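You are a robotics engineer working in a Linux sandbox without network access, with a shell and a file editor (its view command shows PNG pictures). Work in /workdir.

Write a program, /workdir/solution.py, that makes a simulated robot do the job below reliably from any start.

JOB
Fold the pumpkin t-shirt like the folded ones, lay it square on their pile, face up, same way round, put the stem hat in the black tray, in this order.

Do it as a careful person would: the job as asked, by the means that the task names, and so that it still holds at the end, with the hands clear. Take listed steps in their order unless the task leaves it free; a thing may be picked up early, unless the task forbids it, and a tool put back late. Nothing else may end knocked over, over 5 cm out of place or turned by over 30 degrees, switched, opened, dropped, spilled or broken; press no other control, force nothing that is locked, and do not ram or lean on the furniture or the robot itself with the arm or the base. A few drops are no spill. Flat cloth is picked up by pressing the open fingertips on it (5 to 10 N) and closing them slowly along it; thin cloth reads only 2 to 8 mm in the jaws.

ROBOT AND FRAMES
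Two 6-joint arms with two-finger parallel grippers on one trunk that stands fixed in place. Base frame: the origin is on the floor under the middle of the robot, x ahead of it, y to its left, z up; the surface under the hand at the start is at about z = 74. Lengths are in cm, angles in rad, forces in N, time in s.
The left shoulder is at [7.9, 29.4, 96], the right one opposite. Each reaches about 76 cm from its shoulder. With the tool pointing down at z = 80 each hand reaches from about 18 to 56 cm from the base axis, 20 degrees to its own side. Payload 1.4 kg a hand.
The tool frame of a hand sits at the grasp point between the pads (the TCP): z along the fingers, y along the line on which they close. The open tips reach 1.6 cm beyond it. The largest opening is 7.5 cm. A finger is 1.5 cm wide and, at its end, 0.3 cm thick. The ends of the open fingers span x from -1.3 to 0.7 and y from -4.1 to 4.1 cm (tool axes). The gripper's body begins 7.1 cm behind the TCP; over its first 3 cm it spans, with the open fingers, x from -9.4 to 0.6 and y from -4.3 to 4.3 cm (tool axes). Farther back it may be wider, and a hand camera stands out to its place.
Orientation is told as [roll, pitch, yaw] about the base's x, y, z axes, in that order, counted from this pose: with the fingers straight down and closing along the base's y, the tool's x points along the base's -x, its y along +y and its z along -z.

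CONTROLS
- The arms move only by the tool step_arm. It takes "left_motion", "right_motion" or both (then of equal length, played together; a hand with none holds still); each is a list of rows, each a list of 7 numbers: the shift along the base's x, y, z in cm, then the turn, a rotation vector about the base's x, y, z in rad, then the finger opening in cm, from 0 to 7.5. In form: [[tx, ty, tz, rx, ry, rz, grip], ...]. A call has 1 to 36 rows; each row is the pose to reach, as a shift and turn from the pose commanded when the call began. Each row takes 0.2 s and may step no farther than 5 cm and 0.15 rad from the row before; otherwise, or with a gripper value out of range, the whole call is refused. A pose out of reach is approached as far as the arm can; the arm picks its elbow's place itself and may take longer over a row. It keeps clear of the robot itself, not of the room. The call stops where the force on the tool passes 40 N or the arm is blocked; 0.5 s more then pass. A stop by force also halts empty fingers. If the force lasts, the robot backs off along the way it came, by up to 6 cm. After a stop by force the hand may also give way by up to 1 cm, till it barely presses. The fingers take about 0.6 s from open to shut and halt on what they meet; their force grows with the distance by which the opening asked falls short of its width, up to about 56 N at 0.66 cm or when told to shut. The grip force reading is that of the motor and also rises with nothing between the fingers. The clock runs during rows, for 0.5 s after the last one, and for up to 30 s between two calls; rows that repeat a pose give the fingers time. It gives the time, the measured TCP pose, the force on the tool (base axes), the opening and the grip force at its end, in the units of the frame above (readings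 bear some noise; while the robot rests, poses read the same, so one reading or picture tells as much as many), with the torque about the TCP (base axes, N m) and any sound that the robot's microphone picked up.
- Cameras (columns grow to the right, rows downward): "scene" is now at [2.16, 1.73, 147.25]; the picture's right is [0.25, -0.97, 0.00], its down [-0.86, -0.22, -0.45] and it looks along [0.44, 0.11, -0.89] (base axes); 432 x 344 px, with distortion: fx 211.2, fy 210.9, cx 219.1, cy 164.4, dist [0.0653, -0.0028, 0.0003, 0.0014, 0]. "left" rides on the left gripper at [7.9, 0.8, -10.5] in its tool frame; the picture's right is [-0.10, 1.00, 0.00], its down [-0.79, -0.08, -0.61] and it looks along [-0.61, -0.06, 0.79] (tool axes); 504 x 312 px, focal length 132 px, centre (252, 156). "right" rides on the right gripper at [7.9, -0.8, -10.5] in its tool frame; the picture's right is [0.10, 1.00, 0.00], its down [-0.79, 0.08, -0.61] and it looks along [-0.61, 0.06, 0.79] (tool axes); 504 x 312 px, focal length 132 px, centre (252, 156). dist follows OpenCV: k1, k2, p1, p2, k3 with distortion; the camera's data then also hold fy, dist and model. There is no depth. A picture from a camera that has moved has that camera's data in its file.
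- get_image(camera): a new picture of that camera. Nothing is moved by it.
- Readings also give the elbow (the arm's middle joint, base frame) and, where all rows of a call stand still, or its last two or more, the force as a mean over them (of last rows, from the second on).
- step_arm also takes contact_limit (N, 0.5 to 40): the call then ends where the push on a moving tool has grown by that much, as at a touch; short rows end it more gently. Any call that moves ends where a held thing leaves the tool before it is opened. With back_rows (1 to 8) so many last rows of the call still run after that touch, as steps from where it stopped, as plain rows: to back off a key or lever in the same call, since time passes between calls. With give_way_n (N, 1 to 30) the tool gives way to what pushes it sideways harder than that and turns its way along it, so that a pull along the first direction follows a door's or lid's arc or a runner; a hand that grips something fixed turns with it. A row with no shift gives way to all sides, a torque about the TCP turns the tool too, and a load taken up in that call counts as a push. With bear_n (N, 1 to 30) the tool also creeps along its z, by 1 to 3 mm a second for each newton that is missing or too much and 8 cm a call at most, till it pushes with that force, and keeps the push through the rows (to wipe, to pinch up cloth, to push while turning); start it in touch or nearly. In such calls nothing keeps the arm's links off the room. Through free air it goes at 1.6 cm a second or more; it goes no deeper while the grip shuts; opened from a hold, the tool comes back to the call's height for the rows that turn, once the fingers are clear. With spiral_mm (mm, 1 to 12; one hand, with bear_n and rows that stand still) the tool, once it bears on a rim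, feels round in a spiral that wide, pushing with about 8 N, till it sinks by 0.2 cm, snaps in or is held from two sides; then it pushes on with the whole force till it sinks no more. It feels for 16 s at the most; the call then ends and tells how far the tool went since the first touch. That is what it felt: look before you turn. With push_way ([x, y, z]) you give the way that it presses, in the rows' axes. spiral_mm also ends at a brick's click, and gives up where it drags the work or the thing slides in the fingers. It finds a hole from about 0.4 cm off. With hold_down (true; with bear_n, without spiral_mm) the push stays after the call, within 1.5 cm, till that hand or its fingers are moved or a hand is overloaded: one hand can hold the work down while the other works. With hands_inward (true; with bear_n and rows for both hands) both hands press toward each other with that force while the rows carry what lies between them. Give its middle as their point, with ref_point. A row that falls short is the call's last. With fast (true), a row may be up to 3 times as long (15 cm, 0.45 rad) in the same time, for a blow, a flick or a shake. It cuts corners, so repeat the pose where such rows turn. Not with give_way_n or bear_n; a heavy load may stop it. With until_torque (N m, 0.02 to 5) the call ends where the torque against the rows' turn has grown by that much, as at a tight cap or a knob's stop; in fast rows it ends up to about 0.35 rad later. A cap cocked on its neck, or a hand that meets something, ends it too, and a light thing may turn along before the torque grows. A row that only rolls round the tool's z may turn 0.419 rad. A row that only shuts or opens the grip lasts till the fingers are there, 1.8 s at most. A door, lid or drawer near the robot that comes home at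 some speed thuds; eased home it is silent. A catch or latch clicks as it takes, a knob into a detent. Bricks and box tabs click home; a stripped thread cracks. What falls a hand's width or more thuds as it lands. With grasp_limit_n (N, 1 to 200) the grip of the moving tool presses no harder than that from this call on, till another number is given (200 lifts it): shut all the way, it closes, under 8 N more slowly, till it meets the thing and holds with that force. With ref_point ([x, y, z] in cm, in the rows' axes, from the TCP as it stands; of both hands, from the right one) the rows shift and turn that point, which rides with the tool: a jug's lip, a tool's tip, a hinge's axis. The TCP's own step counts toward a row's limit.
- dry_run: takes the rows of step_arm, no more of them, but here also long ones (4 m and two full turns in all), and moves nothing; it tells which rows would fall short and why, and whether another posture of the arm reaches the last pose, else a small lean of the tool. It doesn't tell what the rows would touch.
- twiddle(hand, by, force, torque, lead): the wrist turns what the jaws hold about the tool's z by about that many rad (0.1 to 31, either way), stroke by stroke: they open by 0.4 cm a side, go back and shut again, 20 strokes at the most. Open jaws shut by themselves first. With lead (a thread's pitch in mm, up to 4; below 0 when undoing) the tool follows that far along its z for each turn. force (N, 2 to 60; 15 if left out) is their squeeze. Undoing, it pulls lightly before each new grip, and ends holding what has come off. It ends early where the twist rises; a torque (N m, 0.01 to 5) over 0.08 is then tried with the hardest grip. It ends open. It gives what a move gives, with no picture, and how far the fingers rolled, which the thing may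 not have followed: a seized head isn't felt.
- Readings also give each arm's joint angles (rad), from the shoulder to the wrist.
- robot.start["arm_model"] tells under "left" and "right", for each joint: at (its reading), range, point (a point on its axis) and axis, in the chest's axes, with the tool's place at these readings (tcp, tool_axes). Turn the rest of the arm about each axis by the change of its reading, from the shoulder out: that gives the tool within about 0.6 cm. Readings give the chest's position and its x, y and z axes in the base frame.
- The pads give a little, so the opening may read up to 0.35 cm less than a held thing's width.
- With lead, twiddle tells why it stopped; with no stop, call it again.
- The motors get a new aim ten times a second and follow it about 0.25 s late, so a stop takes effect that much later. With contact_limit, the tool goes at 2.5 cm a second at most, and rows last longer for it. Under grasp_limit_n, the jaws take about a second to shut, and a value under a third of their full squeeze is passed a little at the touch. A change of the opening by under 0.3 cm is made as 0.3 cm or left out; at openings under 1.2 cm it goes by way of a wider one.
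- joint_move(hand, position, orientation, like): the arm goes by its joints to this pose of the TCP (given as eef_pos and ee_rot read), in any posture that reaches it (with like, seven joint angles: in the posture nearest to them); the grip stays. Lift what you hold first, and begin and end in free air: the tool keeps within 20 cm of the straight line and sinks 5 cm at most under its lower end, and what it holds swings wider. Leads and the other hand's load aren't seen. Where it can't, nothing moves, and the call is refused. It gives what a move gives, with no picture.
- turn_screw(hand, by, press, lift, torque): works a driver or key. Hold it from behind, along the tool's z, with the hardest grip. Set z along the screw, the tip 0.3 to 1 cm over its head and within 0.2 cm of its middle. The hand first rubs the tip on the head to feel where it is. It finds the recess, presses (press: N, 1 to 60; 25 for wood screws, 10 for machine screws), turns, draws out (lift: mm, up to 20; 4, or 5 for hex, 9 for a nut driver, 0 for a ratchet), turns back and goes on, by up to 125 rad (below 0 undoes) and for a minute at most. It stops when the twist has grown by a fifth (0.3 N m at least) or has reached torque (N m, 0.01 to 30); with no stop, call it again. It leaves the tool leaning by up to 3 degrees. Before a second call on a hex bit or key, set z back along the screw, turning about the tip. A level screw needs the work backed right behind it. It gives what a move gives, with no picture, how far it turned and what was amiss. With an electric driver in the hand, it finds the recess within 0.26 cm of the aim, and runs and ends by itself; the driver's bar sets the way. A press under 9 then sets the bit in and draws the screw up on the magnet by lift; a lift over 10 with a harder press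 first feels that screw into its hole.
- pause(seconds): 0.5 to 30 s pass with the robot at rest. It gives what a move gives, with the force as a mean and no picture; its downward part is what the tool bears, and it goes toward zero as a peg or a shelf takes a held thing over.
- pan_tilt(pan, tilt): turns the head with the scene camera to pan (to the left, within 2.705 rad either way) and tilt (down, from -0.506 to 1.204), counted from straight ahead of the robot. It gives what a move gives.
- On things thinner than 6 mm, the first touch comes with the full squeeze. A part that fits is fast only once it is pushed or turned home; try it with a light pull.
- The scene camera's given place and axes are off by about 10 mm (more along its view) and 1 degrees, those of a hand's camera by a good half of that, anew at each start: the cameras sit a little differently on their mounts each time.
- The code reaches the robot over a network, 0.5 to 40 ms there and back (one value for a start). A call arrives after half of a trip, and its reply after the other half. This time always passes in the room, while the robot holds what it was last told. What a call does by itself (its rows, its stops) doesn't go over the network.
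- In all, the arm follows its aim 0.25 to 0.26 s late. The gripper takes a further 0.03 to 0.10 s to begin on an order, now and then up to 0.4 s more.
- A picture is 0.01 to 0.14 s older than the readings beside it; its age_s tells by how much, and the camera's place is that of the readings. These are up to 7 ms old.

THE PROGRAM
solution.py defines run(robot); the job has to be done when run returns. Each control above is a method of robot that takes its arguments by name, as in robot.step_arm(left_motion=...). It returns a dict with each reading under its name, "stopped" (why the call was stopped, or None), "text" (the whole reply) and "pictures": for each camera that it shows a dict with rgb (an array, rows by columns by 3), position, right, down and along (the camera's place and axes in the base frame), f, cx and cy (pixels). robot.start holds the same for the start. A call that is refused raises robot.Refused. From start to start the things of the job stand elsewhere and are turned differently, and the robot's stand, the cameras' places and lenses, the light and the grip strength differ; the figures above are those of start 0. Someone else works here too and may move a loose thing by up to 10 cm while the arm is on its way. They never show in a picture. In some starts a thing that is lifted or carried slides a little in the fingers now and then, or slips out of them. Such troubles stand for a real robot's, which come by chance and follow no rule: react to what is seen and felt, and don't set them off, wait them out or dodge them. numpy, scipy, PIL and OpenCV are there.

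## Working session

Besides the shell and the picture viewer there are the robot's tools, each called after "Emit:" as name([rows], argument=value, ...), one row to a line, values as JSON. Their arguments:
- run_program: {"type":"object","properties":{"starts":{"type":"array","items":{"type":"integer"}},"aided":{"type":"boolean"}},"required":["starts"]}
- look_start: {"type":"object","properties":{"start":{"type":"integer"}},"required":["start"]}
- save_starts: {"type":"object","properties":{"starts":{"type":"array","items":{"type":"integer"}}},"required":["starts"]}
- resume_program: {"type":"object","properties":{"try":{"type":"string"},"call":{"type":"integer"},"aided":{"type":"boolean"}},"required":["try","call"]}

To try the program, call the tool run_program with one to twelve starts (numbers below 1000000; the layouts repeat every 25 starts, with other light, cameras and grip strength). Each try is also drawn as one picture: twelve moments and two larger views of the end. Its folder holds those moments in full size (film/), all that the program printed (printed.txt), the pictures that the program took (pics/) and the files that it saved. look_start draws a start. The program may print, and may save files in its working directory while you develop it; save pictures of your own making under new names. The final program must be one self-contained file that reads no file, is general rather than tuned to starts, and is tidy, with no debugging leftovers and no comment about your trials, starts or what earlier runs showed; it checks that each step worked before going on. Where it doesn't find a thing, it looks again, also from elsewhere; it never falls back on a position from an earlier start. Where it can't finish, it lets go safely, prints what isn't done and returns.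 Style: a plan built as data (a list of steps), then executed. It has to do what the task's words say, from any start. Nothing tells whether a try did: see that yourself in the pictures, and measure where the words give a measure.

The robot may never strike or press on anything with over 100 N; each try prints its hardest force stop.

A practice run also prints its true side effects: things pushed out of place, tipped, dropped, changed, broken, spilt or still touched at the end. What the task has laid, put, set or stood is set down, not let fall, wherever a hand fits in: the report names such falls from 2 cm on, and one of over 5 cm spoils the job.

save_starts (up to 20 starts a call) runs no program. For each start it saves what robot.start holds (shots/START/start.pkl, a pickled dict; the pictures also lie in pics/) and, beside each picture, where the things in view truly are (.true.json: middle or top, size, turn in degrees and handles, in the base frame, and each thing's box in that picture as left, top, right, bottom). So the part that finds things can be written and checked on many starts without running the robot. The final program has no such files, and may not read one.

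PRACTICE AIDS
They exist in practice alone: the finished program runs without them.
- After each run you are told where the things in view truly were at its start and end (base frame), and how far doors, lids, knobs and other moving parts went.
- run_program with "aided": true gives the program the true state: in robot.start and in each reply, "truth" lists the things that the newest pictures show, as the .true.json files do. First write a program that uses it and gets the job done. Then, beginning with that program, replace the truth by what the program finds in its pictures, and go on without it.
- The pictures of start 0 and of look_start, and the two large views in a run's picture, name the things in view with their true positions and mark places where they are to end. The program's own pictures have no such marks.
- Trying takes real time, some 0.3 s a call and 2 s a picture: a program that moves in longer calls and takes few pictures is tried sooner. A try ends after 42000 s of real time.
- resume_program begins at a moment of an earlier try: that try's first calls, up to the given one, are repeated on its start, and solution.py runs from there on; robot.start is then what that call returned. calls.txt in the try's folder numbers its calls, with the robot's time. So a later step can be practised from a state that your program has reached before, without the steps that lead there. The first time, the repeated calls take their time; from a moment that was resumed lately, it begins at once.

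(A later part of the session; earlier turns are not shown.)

```bash
cd /workdir/dev; cat p2.py
```

```text
# ---------------------------------------------------------------- handling cloth

@dataclass
class Pinch:
    """Where and how a hand is to pinch up the edge of a cloth."""
    edge: np.ndarray        # a point of the edge
    inward: np.ndarray      # the way from there into the cloth
    axes: np.ndarray
    outline: np.ndarray     # to know the cloth by in the hand's pictures
    depth: float            # how far inside the edge the inner finger lands
    margin: float = 1.4     # how far outside it the outer finger lands
    thickness: float = 0.3
    scoop: float = 0.0      # how far the hand tips back as it shuts, to get under all the layers
    shift: np.ndarray = field(default_factory=lambda: np.zeros(3))  # as the hand's camera finds it

    @property
    def opening(self):
        return self.depth + self.margin

    def tilt(self, opening):
        """The tilt that keeps the outer finger on the table and the inner one on the cloth."""
        step = 0.7 * self.thickness
        return min(self.scoop, 5 + np.degrees(np.arcsin(step / max(opening, step))))

    def pose(self, above, opening=None):
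        middle = self.edge + self.shift + self.inward * (self.depth - self.margin) / 2
        return Pose(at_height(middle, TABLE + 0.2 + self.thickness + above),
                    leaned(self.axes, -self.inward, self.tilt(self.opening)), opening or self.opening)

    def sight(self, picture, floor, **window):
        shift, fit = match(picture, self.outline + self.shift, self.edge + self.shift,
                           (floor, floor + self.thickness), **window)
        if fit < 0.5:
            raise Trouble("the cloth is not where it was seen")
        self.shift = self.shift + shift

    def closing(self, start, rows):
        """Rows that sweep the outer finger in while the inner one stays where it is."""
        def inner_finger(opening, tilt):
            slope = self.inward * np.cos(np.radians(tilt)) - UP * np.sin(np.radians(tilt))
            return (opening + 0.3 * (opening > 0)) / 2 * slope

        path, first = [], self.tilt(start.grip)
        tilt = first
        for row in range(1, rows + 4):
            opening = start.grip * max(0, 1 - row / rows)
            tilt = min(tilt + 4, self.tilt(opening))
            path.append(Pose(start.tip + inner_finger(start.grip, first) - inner_finger(opening, tilt),
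                             leaned(start.axes, -self.inward, tilt - first), opening))
        return path


def land_on_edges(job, pinches, force):
    """Set the open fingers down astride the edges, and again where the cameras show them off."""
    arms = job.arms
    arms.settle({hand: [pinch.pose(3, 5.5)] for hand, pinch in pinches.items()}, step=4)
    for hand, pinch in pinches.items():
        pinch.sight(job.eyes.from_hand(hand), FLOOR)
    arms.settle({hand: [pinch.pose(2.7), pinch.pose(1.4)] for hand, pinch in pinches.items()})
    off = list(pinches)
    for tries_left in (2, 1, 0):
        arms.press(off, force)
        misses = {}
        for hand in off:
            pinch, tip = pinches[hand], arms.pose(hand).tip
            floor = tip[2] - pinch.opening / 2 * np.sin(np.radians(pinch.tilt(pinch.opening)))
            pinch.sight(job.eyes.from_hand(hand), floor)
            short, aside = Frame(tip, heading(pinch.inward)).local(pinch.pose(0).tip)
            if not (-0.6 < short < 0.4 and abs(aside) < 0.6 * len(pinches) + 0.1):
                misses[hand] = (pinch.pose(0).tip - tip) * LEVEL
        if not (misses and tries_left):
            return
        arms.nudge({hand: [3.5 * UP, 3.5 * UP + miss, 2.3 * UP + miss] for hand, miss in misses.items()})
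        off = list(misses)


def pinch_up(job, pinches, force, least=0.09):
    """Pinch up edges of the cloth. Gives where each hand's tips shut."""
    arms, shut_at = job.arms, {}
    arms.come({hand: pinch.pose(8, 5.5) for hand, pinch in pinches.items()})
    for hand, pinch in pinches.items():
        pinch.sight(job.eyes.from_hand(hand), FLOOR, size=7, search=5.5)
    for _ in range(3):
        land_on_edges(job, pinches, force)
        rows = max(int(pinch.opening / (0.35 if pinch.scoop > 20 else 0.7)) for pinch in pinches.values())
        arms.bear({hand: pinch.closing(arms.aim[hand], rows) for hand, pinch in pinches.items()}, force)
        shut_at.update({hand: arms.pose(hand).tip for hand in pinches})
        arms.nudge({hand: [(1.5 - arms.lag(hand)[2]) * UP + 0.3 * pinch.inward] * 2
                    for hand, pinch in pinches.items()}, **GRASP)
        pinches = {hand: pinch for hand, pinch in pinches.items() if not arms.holds(hand, least)}
        if not pinches:
            return shut_at
        arms.move({hand: [Pose(grip=5.5)] * 3 for hand in pinches})
        for pinch in pinches.values():
            pinch.depth = min(pinch.depth + 0.6 * pinch.thickness + 0.2, 7.4 - pinch.margin)
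    raise Trouble("the fingers do not get hold of the cloth")


GRASP = {}


def release(arms, hands, onward):
    """Open a little while moving on, so that the edge falls flat, and draw the fingers out."""
    way = [(0.3, 0, 1.5), (0.8, 0, 2.5), (2, 0.5, 2.5), (2, 2, 2.5)]
    paths = {hand: [Pose(arms.aim[hand].tip + on * onward + up * UP, grip=grip) for on, up, grip in way]
             for hand in hands}
    for hand, path in paths.items():
        path.append(Pose(path[-1].tip - 4 * arms.aim[hand].axes[:, 2]))
    arms.move(paths, step=1.5)


def check_hold(arms, hands):
    if not all(arms.holds(hand) for hand in hands):
        raise Trouble("the cloth slipped out of the fingers")


def swing(arms, hand, end, axes, height, bow=np.zeros((5, 3))):
    """Carry a pinched edge over in an arc, bowed sideways by the given offsets."""
    start, way = arms.aim[hand], []
    for share in np.linspace(0, 1, 15)[1:]:
        tip = (start.tip + (end - start.tip) * (1 - np.cos(np.pi * share)) / 2
               + UP * height * np.sin(np.pi * share)
               + [np.interp(share, (0, 0.3, 0.55, 0.8, 1), offsets) for offsets in bow.T])
        way.append(Pose(tip, blend(start.axes, axes, min(1, 2 * share))))
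    arms.move({hand: way + way[-1:]}, step=2.6, turn=0.13)
    check_hold(arms, [hand])


class Pair:
    """Both hands side by side in a frame: a gap apart, with their middle at an offset from its axis."""

    def __init__(self, job, frame, gap, offset=0.0):
        self.arms, self.eyes = job.arms, job.eyes
        self.frame, self.gap, self.offset = frame, gap, offset
        self.skew = 0.0     # how much farther on the left hand has to go, and the right one less far

    def carry(self, way, step=2.5):
        """Go along a way of (u, height, pitch). An edge between the hands is kept taut."""
        strain = (self.arms.lag("left") - self.arms.lag("right")) @ self.frame.v / 2
        paths = {hand: [] for hand in SIDES}
        for u, z, pitch in way:
            for hand, side in SIDES.items():
                tip = self.frame.at(u + side * self.skew, self.offset + side * (self.gap / 2 - strain), z)
                paths[hand].append(Pose(tip, paired(hand, tip, self.frame.deg, pitch)))
        self.arms.settle(paths, step=step, turn=0.13)

    def sight(self, outline, corner, thickness, **window):
        """Move the frame to where the hand cameras find an outline, each by the corner on its side."""
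        shifts = []
        for hand, side in SIDES.items():
            shift, fit = match(self.eyes.from_hand(hand), self.frame.polygon(outline),
                               self.frame.at(corner[0], side * corner[1]),
                               (FLOOR, FLOOR + thickness), **window)
            if fit > 0.5:
                shifts.append(shift)
        if shifts:
            self.frame = self.frame.shifted(np.mean(shifts, axis=0))
            self.skew = np.clip((shifts[0] - shifts[-1]) @ self.frame.u / 2, -1.2, 1.2)

    def let_fall(self):
        release(self.arms, SIDES, self.frame.u)
        self.arms.nudge({hand: [6 * side * self.frame.v + 3 * UP - 3 * self.frame.u]
                         for hand, side in SIDES.items()})


def take_edge(job, frame, width, force, least=0.09, **settings):
    """Pinch up, near its corners, an edge that runs across a frame's origin. Gives the pair of hands."""
    outline = frame.polygon([(0, width / 2), (20, width / 2), (20, -width / 2), (0, -width / 2)])
    edges = {hand: frame.at(0, side * max(width / 2 - 2.4, PAIR_GAP / 2)) for hand, side in SIDES.items()}
    pinches = {hand: Pinch(edge, frame.u, paired(hand, edge, frame.deg), outline, **settings)
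               for hand, edge in edges.items()}
    shut_at = pinch_up(job, pinches, force, least)
    frame = frame.shifted(np.mean([pinch.shift for pinch in pinches.values()], axis=0))
    offset = frame.local(list(shut_at.values()))[1].mean()
    return Pair(job, frame, distance(*shut_at.values()) + STRETCH, offset)


def drag(arms, hand, start, way, force):
    """Press the open fingers on the cloth and take it along a way of (shift, tool axes)."""
    arms.come({hand: start.raised(6)})
    arms.settle({hand: [start.raised(1.4)]})
    arms.press([hand], force)
    here = arms.aim[hand].tip
    arms.move({hand: [Pose(here + shift, axes) for shift, axes in way + way[-1:]]},
              step=0.8, turn=0.13, bear_n=force, push_way=[0, 0, -1])
    arms.nudge({hand: [4 * UP, 5 * UP - 4 * arms.aim[hand].axes[:, 2]]})


def crosswise(hand, tip, yaw):
    """Tool axes that close across a heading, leaning back to reach, or forward to clear the plate."""
    forward = (PLATE_EDGE + 10.5 - tip[0]) * 4.5
    if forward > 0:
        return leaned(upright(yaw), direction(yaw), min(forward, 33))
    return least_lean(hand, tip, yaw, -direction(yaw))


# ---------------------------------------------------------------- the steps

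HALF_WIDTH = 9.0                            # of the folded shirt
SLEEVE_GRIP, SLEEVE_END, SLEEVE_ARC = (29.6, 22.5), 0.5, 8.8
SLEEVE_BOW = (0, -3, -2, 2, 1.5)            # toward the hem first, so that its corner goes over too
STRETCH = 3.0                               # how much farther apart the hands aim than they hold an edge
HEM_CLEAR = 24.0                            # the least x at which hands side by side can work
HEM_SCOOP, HEM_APEX, HEM_SHORT, HEM_DROP = 15, 19.5, 1.4, 2.8
BITE_DEPTH, BITE_SCOOP, BITE_LEAST = 2.8, 30, 0.4
LAY_START, LAY_END, LAY_DROP = -10.5, 7.0, 6.8


class Job:
    """The robot, and what its scene camera has shown so far."""

    def __init__(self, robot):
        self.arms = Arms(robot)
        self.eyes = Eyes(robot, self.arms)
        self.bias = np.zeros(3)     # from where the scene camera sees a thing to where the hands find it
        self.shirt = None           # frame of the shirt, at the middle of its hem
        self.folded = ()            # its sides that are folded in
        self.cloth = None           # the patch that it covers
        self.turned = False
        self.pile = None            # the patch of the pile
        self.pile_frame = None      # where the hands find the pile
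        self.pile_skew = 0.0
        self.tray = self.hat = None

    def see_shirt(self):
        """Find the shirt again, whichever of its sides are folded in by now."""
        def finder(picture):
            patch = nearest(cloth_patches(picture, 0.5), self.shirt.at(20, 0))
            if patch is None or patch.area < 450:
                return None
            fits = {folded: fit_outline(picture, patch, shirt_outline(folded), self.shirt)
                    for folded in ((), (1,), (1, -1))}
            folded = max(fits, key=lambda folded: fits[folded][1])
            frame, share = fits[folded]
            return (frame, folded, patch) if share > 0.4 else None

        self.shirt, self.folded, self.cloth = self.eyes.find("shirt", finder)

    def see_packet(self):
        def finder(picture):
            patches = [patch for patch in cloth_patches(picture, 1.3)
                       if distance(patch.centre, self.pile.centre) > 12]
            patch = nearest(patches, self.cloth.centre)
            return patch and patch.boxed(0)

        self.cloth = self.eyes.find("shirt", finder)

    def outermost(self, side, first=-5, last=45):
        """The point (u, v) of the shirt's edge that lies farthest to one side, in a stretch of u."""
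        u, v = self.shirt.local(self.cloth.outline)
        index = np.argmax(np.where((first < u) & (u < last), side * v, -99))
        return u[index], v[index]


def survey(job):
    job.shirt, job.cloth = job.eyes.find("shirt", find_spread_shirt)
    job.pile = job.eyes.find("pile", lambda picture: find_pile(picture, job.cloth.centre))


def calibrate(job):
    """Over the bright shirt the dark finger tips show where each hand's camera sits."""
    spots = {hand: job.shirt.at(11, 9 * side, 7) for hand, side in SIDES.items()}
    job.arms.come({hand: Pose(tip, least_lean(hand, tip, 0), 5.5) for hand, tip in spots.items()})
    for hand in SIDES:
        error = mount_error(job.eyes.picture(hand), job.arms.pose(hand))
        if error is not None:
            job.eyes.mount[hand] = error


def side_is_in(job, side):
    job.see_shirt()
    return side * job.outermost(side, first=14)[1] < HALF_WIDTH + 4.5


def sight_collar(job, hand, pose):
    """Learn where a hand finds the collar from a pose; the arms' readings err by their posture."""
    job.arms.come({hand: pose.raised(4)})
    job.arms.settle({hand: [pose]})
    picture = job.eyes.from_hand(hand)
    for size, search in ((10, 5), (8, 2)):
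        shirt = job.shirt.shifted(job.bias)
        shift, fit = match(picture, shirt.polygon(shirt_outline(job.folded)), shirt.at(*NAPE),
                           (FLOOR, FLOOR + 0.3), size, search)
        if fit < 0.5:
            raise Trouble("the collar is not where it was seen")
        job.bias = job.bias + shift


def fold_side(job, side):
    """Take the sleeve by its tip over to the middle; the whole side follows it."""
    if side * job.outermost(side)[1] < SLEEVE_TIP[1] - 3:
        return tuck(job, side)
    (u, v), shirt = SLEEVE_GRIP, job.shirt.shifted(job.bias)
    edge, middle = shirt.at(u, side * v), shirt.at(u, 0, 3.5)
    hand, yaw = "left", shirt.deg
    if side < 0 and distance(middle, SHOULDER["right"]) < distance(edge, SHOULDER["left"]) + 1:
        hand = "right"
    elif side < 0:
        yaw += np.clip(2.5 * edge[1], -27, 0)
    axes = least_lean(hand, middle + max(SLEEVE_BOW) * shirt.u, shirt.deg, spare=2.5)
    sight_collar(job, hand, Pose(middle + 3.5 * shirt.u, axes, 1.5))
    shirt = job.shirt.shifted(job.bias)
    edge = shirt.at(u, side * v)
    pinch_up(job, {hand: Pinch(edge, direction(yaw - 90 * side), crosswise(hand, edge, yaw),
                               shirt.polygon(shirt_outline()), depth=2.3)}, 5)
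    swing(job.arms, hand, shirt.at(u, -side * SLEEVE_END, 3.3), axes, SLEEVE_ARC,
          np.outer(SLEEVE_BOW, shirt.u))
    release(job.arms, [hand], -side * shirt.v)


def hem_is_clear(job):
    return (job.shirt.origin + job.bias)[0] > HEM_CLEAR - 1.5


def pull_out(job):
    shirt = job.shirt.shifted(job.bias)
    spot, shift = shirt.at(35.3, 0, 0.6), shirt.u * (HEM_CLEAR - shirt.origin[0])
    axes = crosswise("left", spot + shift, shirt.deg)
    drag(job.arms, "left", Pose(spot, axes, 4.5), [(shift, axes)], 6)
    job.shirt = job.shirt.shifted(shift)
    job.see_shirt()


def stray_sides(job):
    return [side for side in (1, -1) if side * job.outermost(side)[1] > HALF_WIDTH + 2.7]


def tuck(job, side):
    """Turn in what sticks out farthest on one side."""
    shirt = job.shirt.shifted(job.bias)
    u, v = job.outermost(side)
    edge, across, excess = shirt.at(max(u, 1.5), v), -side * shirt.v, side * v - HALF_WIDTH
    hand = min(SIDES, key=lambda hand: distance(shirt.at(u, v / 2), SHOULDER[hand]))
    pinch = Pinch(edge, across, crosswise(hand, edge, shirt.deg), job.cloth.outline + job.bias, depth=2.3)
    end = pinch_up(job, {hand: pinch}, 5)[hand] + (2 * excess - 4.5) * across + 1.5 * UP
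    swing(job.arms, hand, end, crosswise(hand, end, shirt.deg), 0.6 * excess)
    release(job.arms, [hand], across)


def tuck_strays(job):
    tuck(job, stray_sides(job)[0])
    job.see_shirt()


def fold_across(job):
    """Lift the hem till the shirt slides within reach, then lay it on the shoulders."""
    shirt = job.shirt.shifted(job.bias)
    left, right = (job.outermost(side, last=3)[1] for side in (1, -1))
    hem = shirt.shifted(shirt.v * (left + right) / 2)
    pair = take_edge(job, hem, left - right + 0.4, 6, depth=2.4, thickness=0.8, scoop=HEM_SCOOP)
    job.bias = job.bias + pair.frame.origin - hem.origin
    pair.frame = job.shirt.shifted(job.bias)
    back = HEM_CLEAR - 1.5 - pair.frame.origin[0]
    pair.carry([(2.5, 6, 0), (2, 11, -5), (back, HEM_APEX, -10)])
    check_hold(job.arms, SIDES)
    pair.frame = pair.frame.shifted(pair.frame.u * (back + 45.5 - HEM_APEX - NAPE[0]))
    end = NAPE[0] - HEM_SHORT
    for stop, search in (((end - 11, 13.5, -5), 5.0), ((end - 3.5, 5.5, 0), 3.0)):
        pair.carry([stop])
        pair.sight(shirt_outline((1, -1)), (38.5, 7.5), 0.6, size=search + 1, search=search)
    pair.carry([(end - 1.5, HEM_DROP + 0.8, 0)] + [(end, HEM_DROP, 0)] * 2, 2)
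    pair.let_fall()


def is_packet(job):
    job.see_packet()
    return job.cloth.length < 26


def is_turned(job):
    return job.turned and abs(job.cloth.frame.deg) < 9


def turn_packet(job):
    """Turn the packet on the table till its open end faces the robot."""
    packet = job.cloth.frame.shifted(job.bias)
    by = -1.15 * packet.deg if job.turned else -192 - packet.deg
    yaw = heading(packet.origin - SHOULDER["left"]) - by / 2
    shift = vec(41, job.pile.centre[1] + job.bias[1] + 31.5, TABLE) - packet.origin
    drag(job.arms, "left", Pose(packet.at(0, 0, 2), upright(yaw), 7.4),
         [(shift * share, upright(yaw + by * share)) for share in (0.25, 0.5, 0.75, 1)], 10)
    job.turned = True
    job.arms.move({"left": [Pose(job.arms.aim["left"].tip + 3 * UP, upright(yaw + by / 2))]})
    job.see_packet()


def measure_pile(job):
    """Find the pile's far corners with the hands where they will end up laying the shirt."""
    job.pile = job.eyes.find("pile", lambda picture: find_pile(picture, job.pile.centre))
    pair = Pair(job, job.pile.frame.shifted(job.bias + job.pile.frame.u), 13)
    spots = {hand: pair.frame.at(5, 8 * side, 12) for hand, side in SIDES.items()}
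    job.arms.come({hand: Pose(tip, paired(hand, tip, pair.frame.deg), 4) for hand, tip in spots.items()})
    for _ in range(2):
        pair.carry([(LAY_END, LAY_DROP + 0.5, 8)], 4)
        pair.sight(PILE_OUTLINE, (8.5, 7.5), PILE_HEIGHT - 0.5)
    job.pile_frame, job.pile_skew = pair.frame, pair.skew
    job.arms.rise(SIDES, 88)


def lay_on_pile(job):
    """Take the packet by its open end, let it hang, and lay it over away from the robot."""
    packet = job.cloth.frame.shifted(job.bias)
    pair = take_edge(job, packet.shifted(-packet.u * (job.cloth.length / 2 + 0.3)), job.cloth.width + 0.6,
                     6, BITE_LEAST, depth=BITE_DEPTH, margin=1.0, thickness=1.0, scoop=BITE_SCOOP)
    pair.carry([(3, 6, 0), (4.5, 11, 0)])
    check_hold(job.arms, SIDES)
    pair.carry([(6.5, 16, 0), (9, 21, -5), (9, 24.5, -10)])
    pair.frame = job.pile_frame
    start = max(LAY_START, PLATE_EDGE + 2.3 - pair.frame.origin[0])
    pair.carry([(start + 4, 24.5, -10), (start, 24.5, -10)])
    check_hold(job.arms, SIDES)
    pair.skew = job.pile_skew
    pair.carry([(start, 22, -10), (start + 2.5, 19.7, -5), (-2, 15.3, 0), (3, 10.5, 5)], 2)
    pair.carry([(LAY_END - 0.8, LAY_DROP + 0.8, 8)] + [(LAY_END, LAY_DROP, 8)] * 2, 2)
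    pair.let_fall()


def is_on_pile(job):
    """Nothing is left of the shirt where it lay, and the pile shows its face."""
    patches = job.eyes.find("pile", lambda picture: cloth_patches(picture, LAID_HEIGHT) or None)
    stack = nearest(patches, job.pile.centre)
    left_behind = distance(nearest(patches, job.cloth.centre).centre, job.cloth.centre) < 15
    return stack.shows_face and not left_behind


def stem_grip(job, hand, place, leans=range(20, 50, 2)):
    """The tool's axes and lean for holding the hat at a place, with its camera clear of the pile."""
    straight = heading(place - SHOULDER[hand])
    for swerve in sorted(range(-60, 61, 10), key=abs):
        for lean in leans:
            axes = leaned(upright(straight + swerve), -direction(straight + swerve), lean)
            tip = on_stem(place, axes).tip
            camera = tip + axes @ CAMERA_CORNER
            beside = np.abs(job.pile_frame.local(camera)).max() > HALF_WIDTH + 6
            if reaches(hand, tip, axes) and (beside or camera[2] > TABLE + LAID_HEIGHT + 2.5):
                return axes, lean
    return None, None


def on_stem(place, axes, grip=None):
    return Pose(place + HAT_STEM * UP + axes @ TIP, axes, grip)


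def take_hat(job):
    """Take the hat by its stem. Gives the hand that holds it, its lean, and how high it holds it."""
    arms, hat = job.arms, job.hat + job.bias
    hand = next((hand for hand in ("right", "left") if stem_grip(job, hand, hat)[1]), None)
    if hand is None:
        raise Trouble("the hat is out of reach")
    axes, lean = stem_grip(job, hand, hat)
    arms.come({hand: on_stem(hat, axes, 7).raised(12)})
    for height in (12, 4, 4, 4, 4):
        arms.settle({hand: [on_stem(hat, axes).raised(height)]})
        seen = find_hat(job.eyes.from_hand(hand), hat, within=14)
        if seen is None:
            raise Trouble("the hat is not where it was seen")
        moved, hat = distance(seen, hat), seen
        if height < 12 and moved < 0.8:
            break
        if moved > 2.5:
            axes, lean = stem_grip(job, hand, hat)
            if axes is None:
                raise Trouble(f"the hat is out of the {hand} hand's reach")
    arms.settle({hand: [on_stem(hat, axes).raised(1.5)]})
    for height in (0, -1.3):
        arms.settle({hand: [on_stem(hat, axes, 7).raised(height)] * 2})
        arms.move({hand: [Pose(grip=0)]}, grasp_limit_n=15)
        held_at = arms.pose(hand).tip[2] - on_stem(hat, axes).tip[2]
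        arms.nudge({hand: [HAT_CARRY * UP]}, step=1.5)
        if arms.holds(hand, 0.5):
            return hand, lean, held_at
        arms.move({hand: [Pose(grip=7)] * 3})
    raise Trouble("the fingers missed the hat")


def move_hat(job):
    """Set the hat in the tray or, with the left hand, down where the right one reaches it."""
    arms = job.arms
    hand, lean, held_at = take_hat(job)
    place = job.tray.shifted(job.bias).at(0, 0, TRAY_FLOOR) if hand == "right" else HANDOVER
    axes, _ = stem_grip(job, hand, place, [lean])
    if axes is None:
        raise Trouble("the tray is out of reach")
    for within in (12, 3):
        arms.settle({hand: [on_stem(place, axes).raised(held_at + HAT_CARRY)]}, step=2, turn=0.1)
        tray = hand == "right" and find_tray(job.eyes.from_hand(hand), place, within)
        if tray:
            place = tray.at(0, 0, TRAY_FLOOR)
    if not arms.holds(hand, 0.5):
        raise Trouble("the hat slipped out of the fingers")
    arms.settle({hand: [on_stem(place, axes).raised(held_at + 2)]}, step=2)
    arms.settle({hand: [on_stem(place, axes).raised(held_at - 0.2)] * 2}, step=0.7)
    arms.move({hand: [Pose(grip=5)] * 3}, grasp_limit_n=200)
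    arms.nudge({hand: [4 * UP, 13 * UP]})


def hat_is_in_tray(job):
    job.tray = job.eyes.find("tray", find_tray)
    job.hat = job.eyes.find("hat", lambda picture: find_hat(picture, job.tray.origin))
    return np.abs(job.tray.local(job.hat)).max() < 2.8


# ---------------------------------------------------------------- the plan

Step = namedtuple("Step", "name act done tries", defaults=(None, 2))

PLAN = [
    Step("find the shirt and the pile", survey),
    Step("check the hand cameras", calibrate),
    Step("fold the left side in", partial(fold_side, side=1), partial(side_is_in, side=1), 3),
    Step("fold the right side in", partial(fold_side, side=-1), partial(side_is_in, side=-1), 3),
    Step("pull the hem clear of the robot", pull_out, hem_is_clear, 3),
    Step("tuck in what sticks out", tuck_strays, lambda job: not stray_sides(job), 4),
    Step("fold the hem up to the collar", fold_across, is_packet),
    Step("turn the folded shirt round", turn_packet, is_turned, 4),
    Step("measure the pile", measure_pile),
    Step("lay the shirt on the pile", lay_on_pile, is_on_pile),
    Step("put the hat in the tray", move_hat, hat_is_in_tray, 6),
]


def let_go(arms):
    """Set down whatever the hands hold, open them and raise them."""
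    holding = [hand for hand in SIDES if arms.holds(hand)]
    if holding:
        arms.move({hand: [Pose(at_height(arms.aim[hand].tip, TABLE + 2))] for hand in holding},
                  contact_limit=10)
        arms.move({hand: [Pose(grip=5)] * 3 for hand in holding}, grasp_limit_n=200)
    arms.rise(SIDES, 88)


def carry_out(job, step):
    """Act till the step's check finds it done; a step without one checks itself as it goes."""
    for tries_left in range(step.tries, -1, -1):
        try:
            if step.done and step.done(job):
                return True
            if tries_left:
                step.act(job)
                if not step.done:
                    return True
        except (Trouble, job.arms.robot.Refused) as trouble:
            print(f"Trouble in '{step.name}': {trouble}")
            with suppress(Trouble, job.arms.robot.Refused):
                let_go(job.arms)
    return False


def run(robot):
    job = Job(robot)
    for index, step in enumerate(PLAN):
        if not carry_out(job, step):
            print("Not done:", "; ".join(step.name for step in PLAN[index:]))
            break
    with suppress(Trouble, robot.Refused):
        job.arms.park()
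```

```bash
cd /workdir/dev; cat var.py; echo ------; cat debug.py; echo -----; cat mk.sh; ls
```

```text
D.resume = (21, 6); D.stop = 9
HEM_SHORT = 2.7
X = dict(v=6.3, depth=2.1, w=3.8, fwd=0.8, up=0.4, tilt_open=30, tilt_press=12, force=6, sweep=0.0, scoop=22)
def about_outer(pose, inward, tilt_by, opening, shift=0):
    """pose after tilting and opening with the outer finger tip staying (or shifted)"""
    def outer(axes, o):
        y = axes[:, 1] * np.sign(axes[:, 1] @ inward)
        return -y * o / 2
    axes = leaned(pose.axes, -inward, tilt_by)
    return Pose(pose.tip + outer(pose.axes, pose.grip) - outer(axes, opening) + shift, axes, opening)
def take_packet(job):
    arms = job.arms
    packet = job.cloth.frame.shifted(job.bias); u = packet.u
    shirt = Frame(packet.at(39.2 - job.cloth.length / 2, 0), packet.deg + 180)
    half = job.cloth.width / 2
    outline = shirt.polygon(shirt_outline((1, -1), half))
    edges = {h: shirt.at(39.1, -s * X['v']) for h, s in SIDES.items()}
    pinches = {h: Pinch(e, u, paired(h, e, packet.deg), outline, depth=X['depth'], margin=1.3, scoop=4) for h, e in edges.items()}
    shut = pinch_up(job, pinches, 5)
    peek(job, *SIDES)
    arms.move({h: [about_outer(arms.aim[h], u, X['tilt_open'] - 4, 0, X['fwd'] * u + X['up'] * UP)] * 2 for h in SIDES}, turn=.1)
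    peek(job, *SIDES)
    arms.move({h: [about_outer(arms.aim[h], u, 0, X['w'] * k) for k in (.33, .66, 1, 1)] for h in SIDES})
    peek(job, *SIDES)
    arms.move({h: [about_outer(arms.aim[h], u, X['tilt_press'] - X['tilt_open'], X['w'], -0.5 * UP)] for h in SIDES}, turn=.1)
    arms.press(SIDES, X['force'])
    peek(job, *SIDES)
    n = 6; paths = {}
    for h in SIDES:
        s = arms.aim[h]; paths[h] = []
        for i in range(1, n + 4):
            k = min(1, i / n)
            paths[h].append(Pose(s.tip + u * X['sweep'] * k * s.grip / 2, leaned(s.axes, -u, (X['scoop'] - X['tilt_press']) * k), s.grip * (1 - k)))
    arms.bear(paths, X['force'])
    shut = {h: arms.pose(h).tip for h in SIDES}
    peek(job, *SIDES)
    arms.nudge({h: [(1.5 - arms.lag(h)[2]) * UP + 0.3 * u] * 2 for h in SIDES})
    peek(job, *SIDES)
    frame = Frame(np.mean(list(shut.values()), axis=0) - 2.5 * u, packet.deg)
    return Pair(job, frame, distance(*shut.values()) + STRETCH, 0.0)
def lay_on_pile(job):
    pair = take_packet(job)
    pair.carry([(3, 6, 0), (4.5, 11, 0)])
    check_hold(job.arms, SIDES)
    pair.carry([(6.5, 16, 0), (9, 21, -5), (9, 24.5, -10)])
    pair.frame = job.pile_frame
    start = max(LAY_START, PLATE_EDGE + 2.3 - pair.frame.origin[0])
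    pair.carry([(start + 4, 24.5, -10), (start, 24.5, -10)])
    check_hold(job.arms, SIDES)
    pair.skew = job.pile_skew
    pair.carry([(start, 22, -10), (start + 2.5, 19.7, -5), (-2, 15.3, 0), (3, 10.5, 5)], 2)
    pair.carry([(LAY_END - 0.8, LAY_DROP + 0.8, 8)] + [(LAY_END, LAY_DROP, 8)] * 2, 2)
    pair.let_fall()
PLAN[9] = Step('lay', lay_on_pile, is_on_pile, 1)
------


# ================= development only =================
import os, re, pickle, glob
_m = re.search(r'(\d+)_start(\d+)', os.getcwd())
RUN, START = (int(_m[1]), int(_m[2])) if _m else (0, int(os.environ.get('START', 0)))
_LOG = open('log.txt', 'w')
np.set_printoptions(precision=2, suppress=True, linewidth=200)
def log(*a): print(*a, file=_LOG, flush=True)
class D: step = 0; calls = 0; count = {}; resume = None; stop = 99; tag = ''; truth = []
def _caller():
    import sys
    f = sys._getframe(2); names = []
    while f:
        if f.f_code.co_name not in ('move', 'play', 'bear', 'call', 'settle', 'nudge', '<dictcomp>', '<listcomp>', '<genexpr>', 'picture', 'from_hand'): names.append(f.f_code.co_name)
        f = f.f_back
    return names[0]
class Proxy:
    def __init__(s, robot): s._r = robot; s.start = robot.start; s.Refused = robot.Refused; s.last = robot.start
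    def __getattr__(s, name):
        def call(**kw):
            D.calls += 1
            r = getattr(s._r, name)(**kw)
            if name == 'step_arm':
                s.last = r; out = f"{D.calls} [{r['time_s']:.0f}] {_caller()}"
                for h in SIDES:
                    if h + '_motion' in kw:
                        R = Rotation.from_euler('xyz', r[h + '_ee_rot']).as_matrix() @ POINTING_DOWN
                        out += f" {h[0]}{np.round(r[h + '_eef_pos'] + R @ TIP, 1)}{np.degrees(r[h + '_ee_rot']).round().astype(int)} F{np.round(r[h + '_force']).astype(int)} o{r[h + '_opening']}/{r[h + '_finger_force']:.0f}"
                log(re.sub(r'\[ +', '[', re.sub(' +', ' ', out)), ('STOP ' + str(r['stopped'])[:100]) if r['stopped'] else '')
                for line in r['text'].split('\n'):
                    if not re.match(r'(time_s|left_|right_|chest|head|stopped|stops so|(left|right) joints allow)', line): log('  !!', line[:160])
            if name == 'get_image':
                cam = kw['camera']; key = f"{D.step}{cam[0]}"; D.count[key] = D.count.get(key, -1) + 1
                data = (r['pictures'][cam], {k: v for k, v in r.items() if k != 'pictures'}, {k: v for k, v in s.last.items() if k != 'pictures'})
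                for n in [f"{key}{D.count[key]}"] + [f"S{D.step}"] * (cam == 'scene'): pickle.dump(data, open(f'p_{n}.pkl', 'wb'))
                D.truth = r.get('truth') or []
                T = [t for t in D.truth if t['name'] == ('stem hat' if D.step == len(PLAN) - 1 else 'pumpkin t-shirt')]
                log(f"{D.calls} pic {key}{D.count[key]}", *(([T[0]['own_corners'], T[0]['neck'], T[0]['top_z']] if 'neck' in T[0] else [T[0]['centre'], T[0]['tilt']]) if T else []))
            return r
        return call
def _logged(name, show):
    f = globals()[name]
    def g(*a, **k):
        r = f(*a, **k); log('  >', name, show(r, a)); return r
    globals()[name] = g
_logged('match', lambda r, a: f"{r[0][:2]} q{r[1]:.2f} at {(a[2] + r[0])[:2]}")
_logged('mount_error', lambda r, a: r); _logged('find_hat', lambda r, a: r); _logged('take_edge', lambda r, a: np.array([r.gap, r.offset])); _logged('find_tray', lambda r, a: r and r.origin[:2])
def _plain(v):
    if isinstance(v, (Frame, Patch)): return ('@', type(v).__name__, _plain(vars(v)))
    if isinstance(v, Pose): return ('@', 'Pose', v._asdict())
    return {k: _plain(x) for k, x in v.items()} if isinstance(v, dict) else v
def _rich(v):
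    if isinstance(v, tuple) and v and isinstance(v[0], str) and v[0] == '@':
        if v[1] == 'Pose': return Pose(**v[2])
        o = object.__new__(globals()[v[1]]); vars(o).update(_rich(v[2])); return o
    return {k: _rich(x) for k, x in v.items()} if isinstance(v, dict) else v
def peek(job, *cams):
    for c in cams: job.eyes.picture(c)
_carry_out = carry_out
def carry_out(job, step):
    D.step = PLAN.index(step)
    if D.step > D.stop: return True
    if D.resume:
        if D.step < D.resume[1]: return True
        st = _rich(pickle.load(open(f'/workdir/runs/{D.resume[0]:03d}_start{START}/state{D.step}.pkl', 'rb'))); D.resume = None
        job.arms.aim = st.pop('aim'); job.eyes.mount = st.pop('mount'); job.eyes.gains = st.pop('gains'); job.eyes.head = st.pop('head'); D.calls = st.pop('calls'); vars(job).update(st)
    st = {k: v for k, v in vars(job).items() if k not in ('arms', 'eyes')}
    pickle.dump(_plain(dict(st, aim=job.arms.aim, mount=job.eyes.mount, gains=job.eyes.gains, head=job.eyes.head, calls=D.calls)), open(f'state{D.step}.pkl', 'wb'))
    log(f"== {D.step} {step.name} (call {D.calls}) bias {job.bias[:2]}")
    ok = _carry_out(job, step)
    c = job.cloth
    if c is not None: log('  > after:', ok, 'shirt', job.shirt.origin[:2], round(job.shirt.deg, 1), *(('box', c.frame.origin[:2], c.frame.deg, np.array([c.length, c.width, c.fill])) if c.frame else ('out', np.array(job.outermost(1)), np.array(job.outermost(-1)))))
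    return ok
_print = print
def print(*a, **k):
    if 'file' not in k: log('  PRINT', *a)
    _print(*a, **k)
_run = run
def run(robot):
    _run(Proxy(robot))
    if D.stop < 99: robot.pan_tilt(pan=2.6, tilt=-.4)
_release = release
def release(arms, hands, onward):
    for h in list(hands)[:1]: arms.robot.get_image(camera=h)
    _release(arms, hands, onward)
    for h in list(hands)[:1]: arms.robot.get_image(camera=h)
_check_hold = check_hold
def check_hold(arms, hands):
    for h in hands if len(hands) > 1 else (): arms.robot.get_image(camera=h)
    _check_hold(arms, hands)
-----
#!/bin/bash
cd /workdir/dev
if [ "$1" = final ]; then cat p1.py p2.py > ../solution.py; else cat p1.py p2.py debug.py var.py > ../solution.py; fi
python3 -c "import ast;ast.parse(open('/workdir/solution.py').read())"; wc -l ../solution.py
a1.py
a2.py
a3.py
a4.py
a5.py
a6.py
a7.py
cal.py
debug.py
e1.py
e10.py
e11.py
e12.py
e2.py
e3.py
e4.py
e5.py
e6.py
e7.py
e8.py
e9.py
fake.py
grid.py
k2.py
kin.py
last.py
lg.sh
lib0.py
lib1.py
lib2.py
lib3.py
lib4.py
log.txt
mk.sh
mv.py
old_p1_20.py
old_p2_20.py
p1.py
p2.py
pr.py
sv.py
t.py
t2.py
t3.py
t4.py
tv.py
var.py
view.py
z.py
```

```bash
cd /workdir/dev; sed -n 128,240p p1.py
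```

```text
    out = unit(wrist * LEVEL)
    across = np.cross(UP, out)
    along = axes[:, 2]
    link = unit(along - (along @ across) * across)
    span = vec(wrist @ out - 2, wrist[2]) - WRIST_LINK * vec(link @ out, link[2])
    length = np.linalg.norm(span)
    bend = np.arccos(np.clip((length**2 + FOREARM**2 - UPPER_ARM**2) / (2 * length * FOREARM), -1, 1))
    pitch = np.arctan2(span[1], span[0]) - bend - np.arctan2(link[2], link @ out) - 0.25
    normal = np.cross(across, link)
    roll = np.arctan2(axes[:, 0] @ np.cross(normal, along), axes[:, 0] @ normal)
    return UPPER_ARM + FOREARM - length, pitch, roll


def reaches(hand, tip, axes, spare=2.5):
    slack, pitch, roll = posture(hand, tip, axes)
    return slack > spare and pitch < 1.3 and abs(roll) < 1.9


def least_lean(hand, tip, yaw, toward=None, spare=3.0):
    """The most upright tool axes that reach a place, leaning toward the shoulder or as told."""
    if toward is None:
        toward = unit((SHOULDER[hand] - tip) * LEVEL)
    for deg in range(60):
        axes = leaned(upright(yaw), toward, deg)
        if reaches(hand, tip, axes, spare):
            return axes
    raise Trouble(f"the {hand} hand does not reach {np.round(tip)}")


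def within_joints(hand, tip, axes):
    """The given axes, leaned and rolled no more than the joints' ranges make necessary."""
    back = unit((SHOULDER[hand] - tip) * LEVEL)
    for _ in range(150):
        slack, pitch, roll = posture(hand, tip, axes)
        if slack < 1.8 or pitch > 1.52:
            axes = leaned(axes, back, 0.5)
        elif abs(roll) > 2.0:
            axes = axes @ rotation(UP * np.sign(roll) * 0.01)
        else:
            break
    return axes


def paired(hand, tip, deg, pitch=0.0):
    """Tool axes for work side by side: closing along a heading, leaning apart, pitched forward."""
    side = SIDES[hand]
    for lean in range(PAIR_LEAN, PAIR_LEAN + 11):
        axes = leaned(upright(deg - 90 * side), direction(deg + 90 * side), lean)
        axes = leaned(axes, direction(deg), pitch)
        if posture(hand, tip, axes)[0] > 2.5:
            break
    return axes


class Pose(namedtuple("Pose", "tip axes grip", defaults=(None, None, None))):
    def raised(self, by):
        return self._replace(tip=self.tip + by * UP)


ASIDE = {"left": Pose(vec(36, 42, 88), leaned(upright(20), direction(153), 11), 3),
         "right": Pose(vec(32, -24, 90), leaned(upright(45), direction(-90), 20), 3)}
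PARKED = {"left": Pose(vec(24, 50, 98), leaned(upright(45), direction(-135), 17), 4),
          "right": Pose(vec(24, -45, 98), leaned(upright(-30), direction(140), 16), 4)}


class Arms:
    """Moves the hands along ways of poses. What a pose leaves open stays as it is."""

    def __init__(self, robot):
        self.robot, self.reply = robot, robot.start
        self.aim = {hand: self.pose(hand) for hand in SIDES}

    def pose(self, hand):
        axes = Rotation.from_euler("xyz", self.reply[hand + "_ee_rot"]).as_matrix() @ POINTING_DOWN
        tip = np.array(self.reply[hand + "_eef_pos"]) + axes @ TIP
        return Pose(tip, axes, float(np.clip(self.reply[hand + "_opening"], 0, 7.5)))

    def lag(self, hand):
        """How far the aim lies beyond the place that the soft arm has got to."""
        return self.aim[hand].tip - self.pose(hand).tip

    def holds(self, hand, least=0.09):
        return self.aim[hand].grip == 0 and self.pose(hand).grip > least

    def move(self, ways, step=4.8, turn=0.145, **options):
        rows = [{hand: self.aim[hand] for hand in ways}]
        for poses in zip(*ways.values()):
            goal = {hand: Pose(*(old if new is None else new for new, old in zip(pose, rows[-1][hand])))
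                    for hand, pose in zip(ways, poses)}
            for row in self._divide(rows[-1], self._reachable(goal), step, turn):
                rows += self._divide(rows[-1], self._reachable(row), 4.9, 0.148)
        self.play({hand: [row[hand] for row in rows[1:]] for hand in ways}, **options)

    def play(self, paths, **options):
        """Send rows as they are, in as many calls as it takes."""
        for first in range(0, len(next(iter(paths.values()))), 36):
            part = {hand: path[first:first + 36] for hand, path in paths.items()}
            motions = {hand + "_motion": [self._row(hand, pose) for pose in path]
                       for hand, path in part.items()}
            self.reply = self.robot.step_arm(**motions, **options)
            stopped = self.reply["stopped"]
            for hand, path in part.items():
                self._note_aim(hand, path[-1], "bear_n" in options)
            if stopped and "contact_limit" in options:
                return
            if stopped:
                raise Trouble(stopped)

    def bear(self, paths, force):
        self.play(paths, bear_n=force, push_way=[0, 0, -1])

    def press(self, hands, force):
        self.bear({hand: [self.aim[hand]] * 8 for hand in hands}, force)
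```

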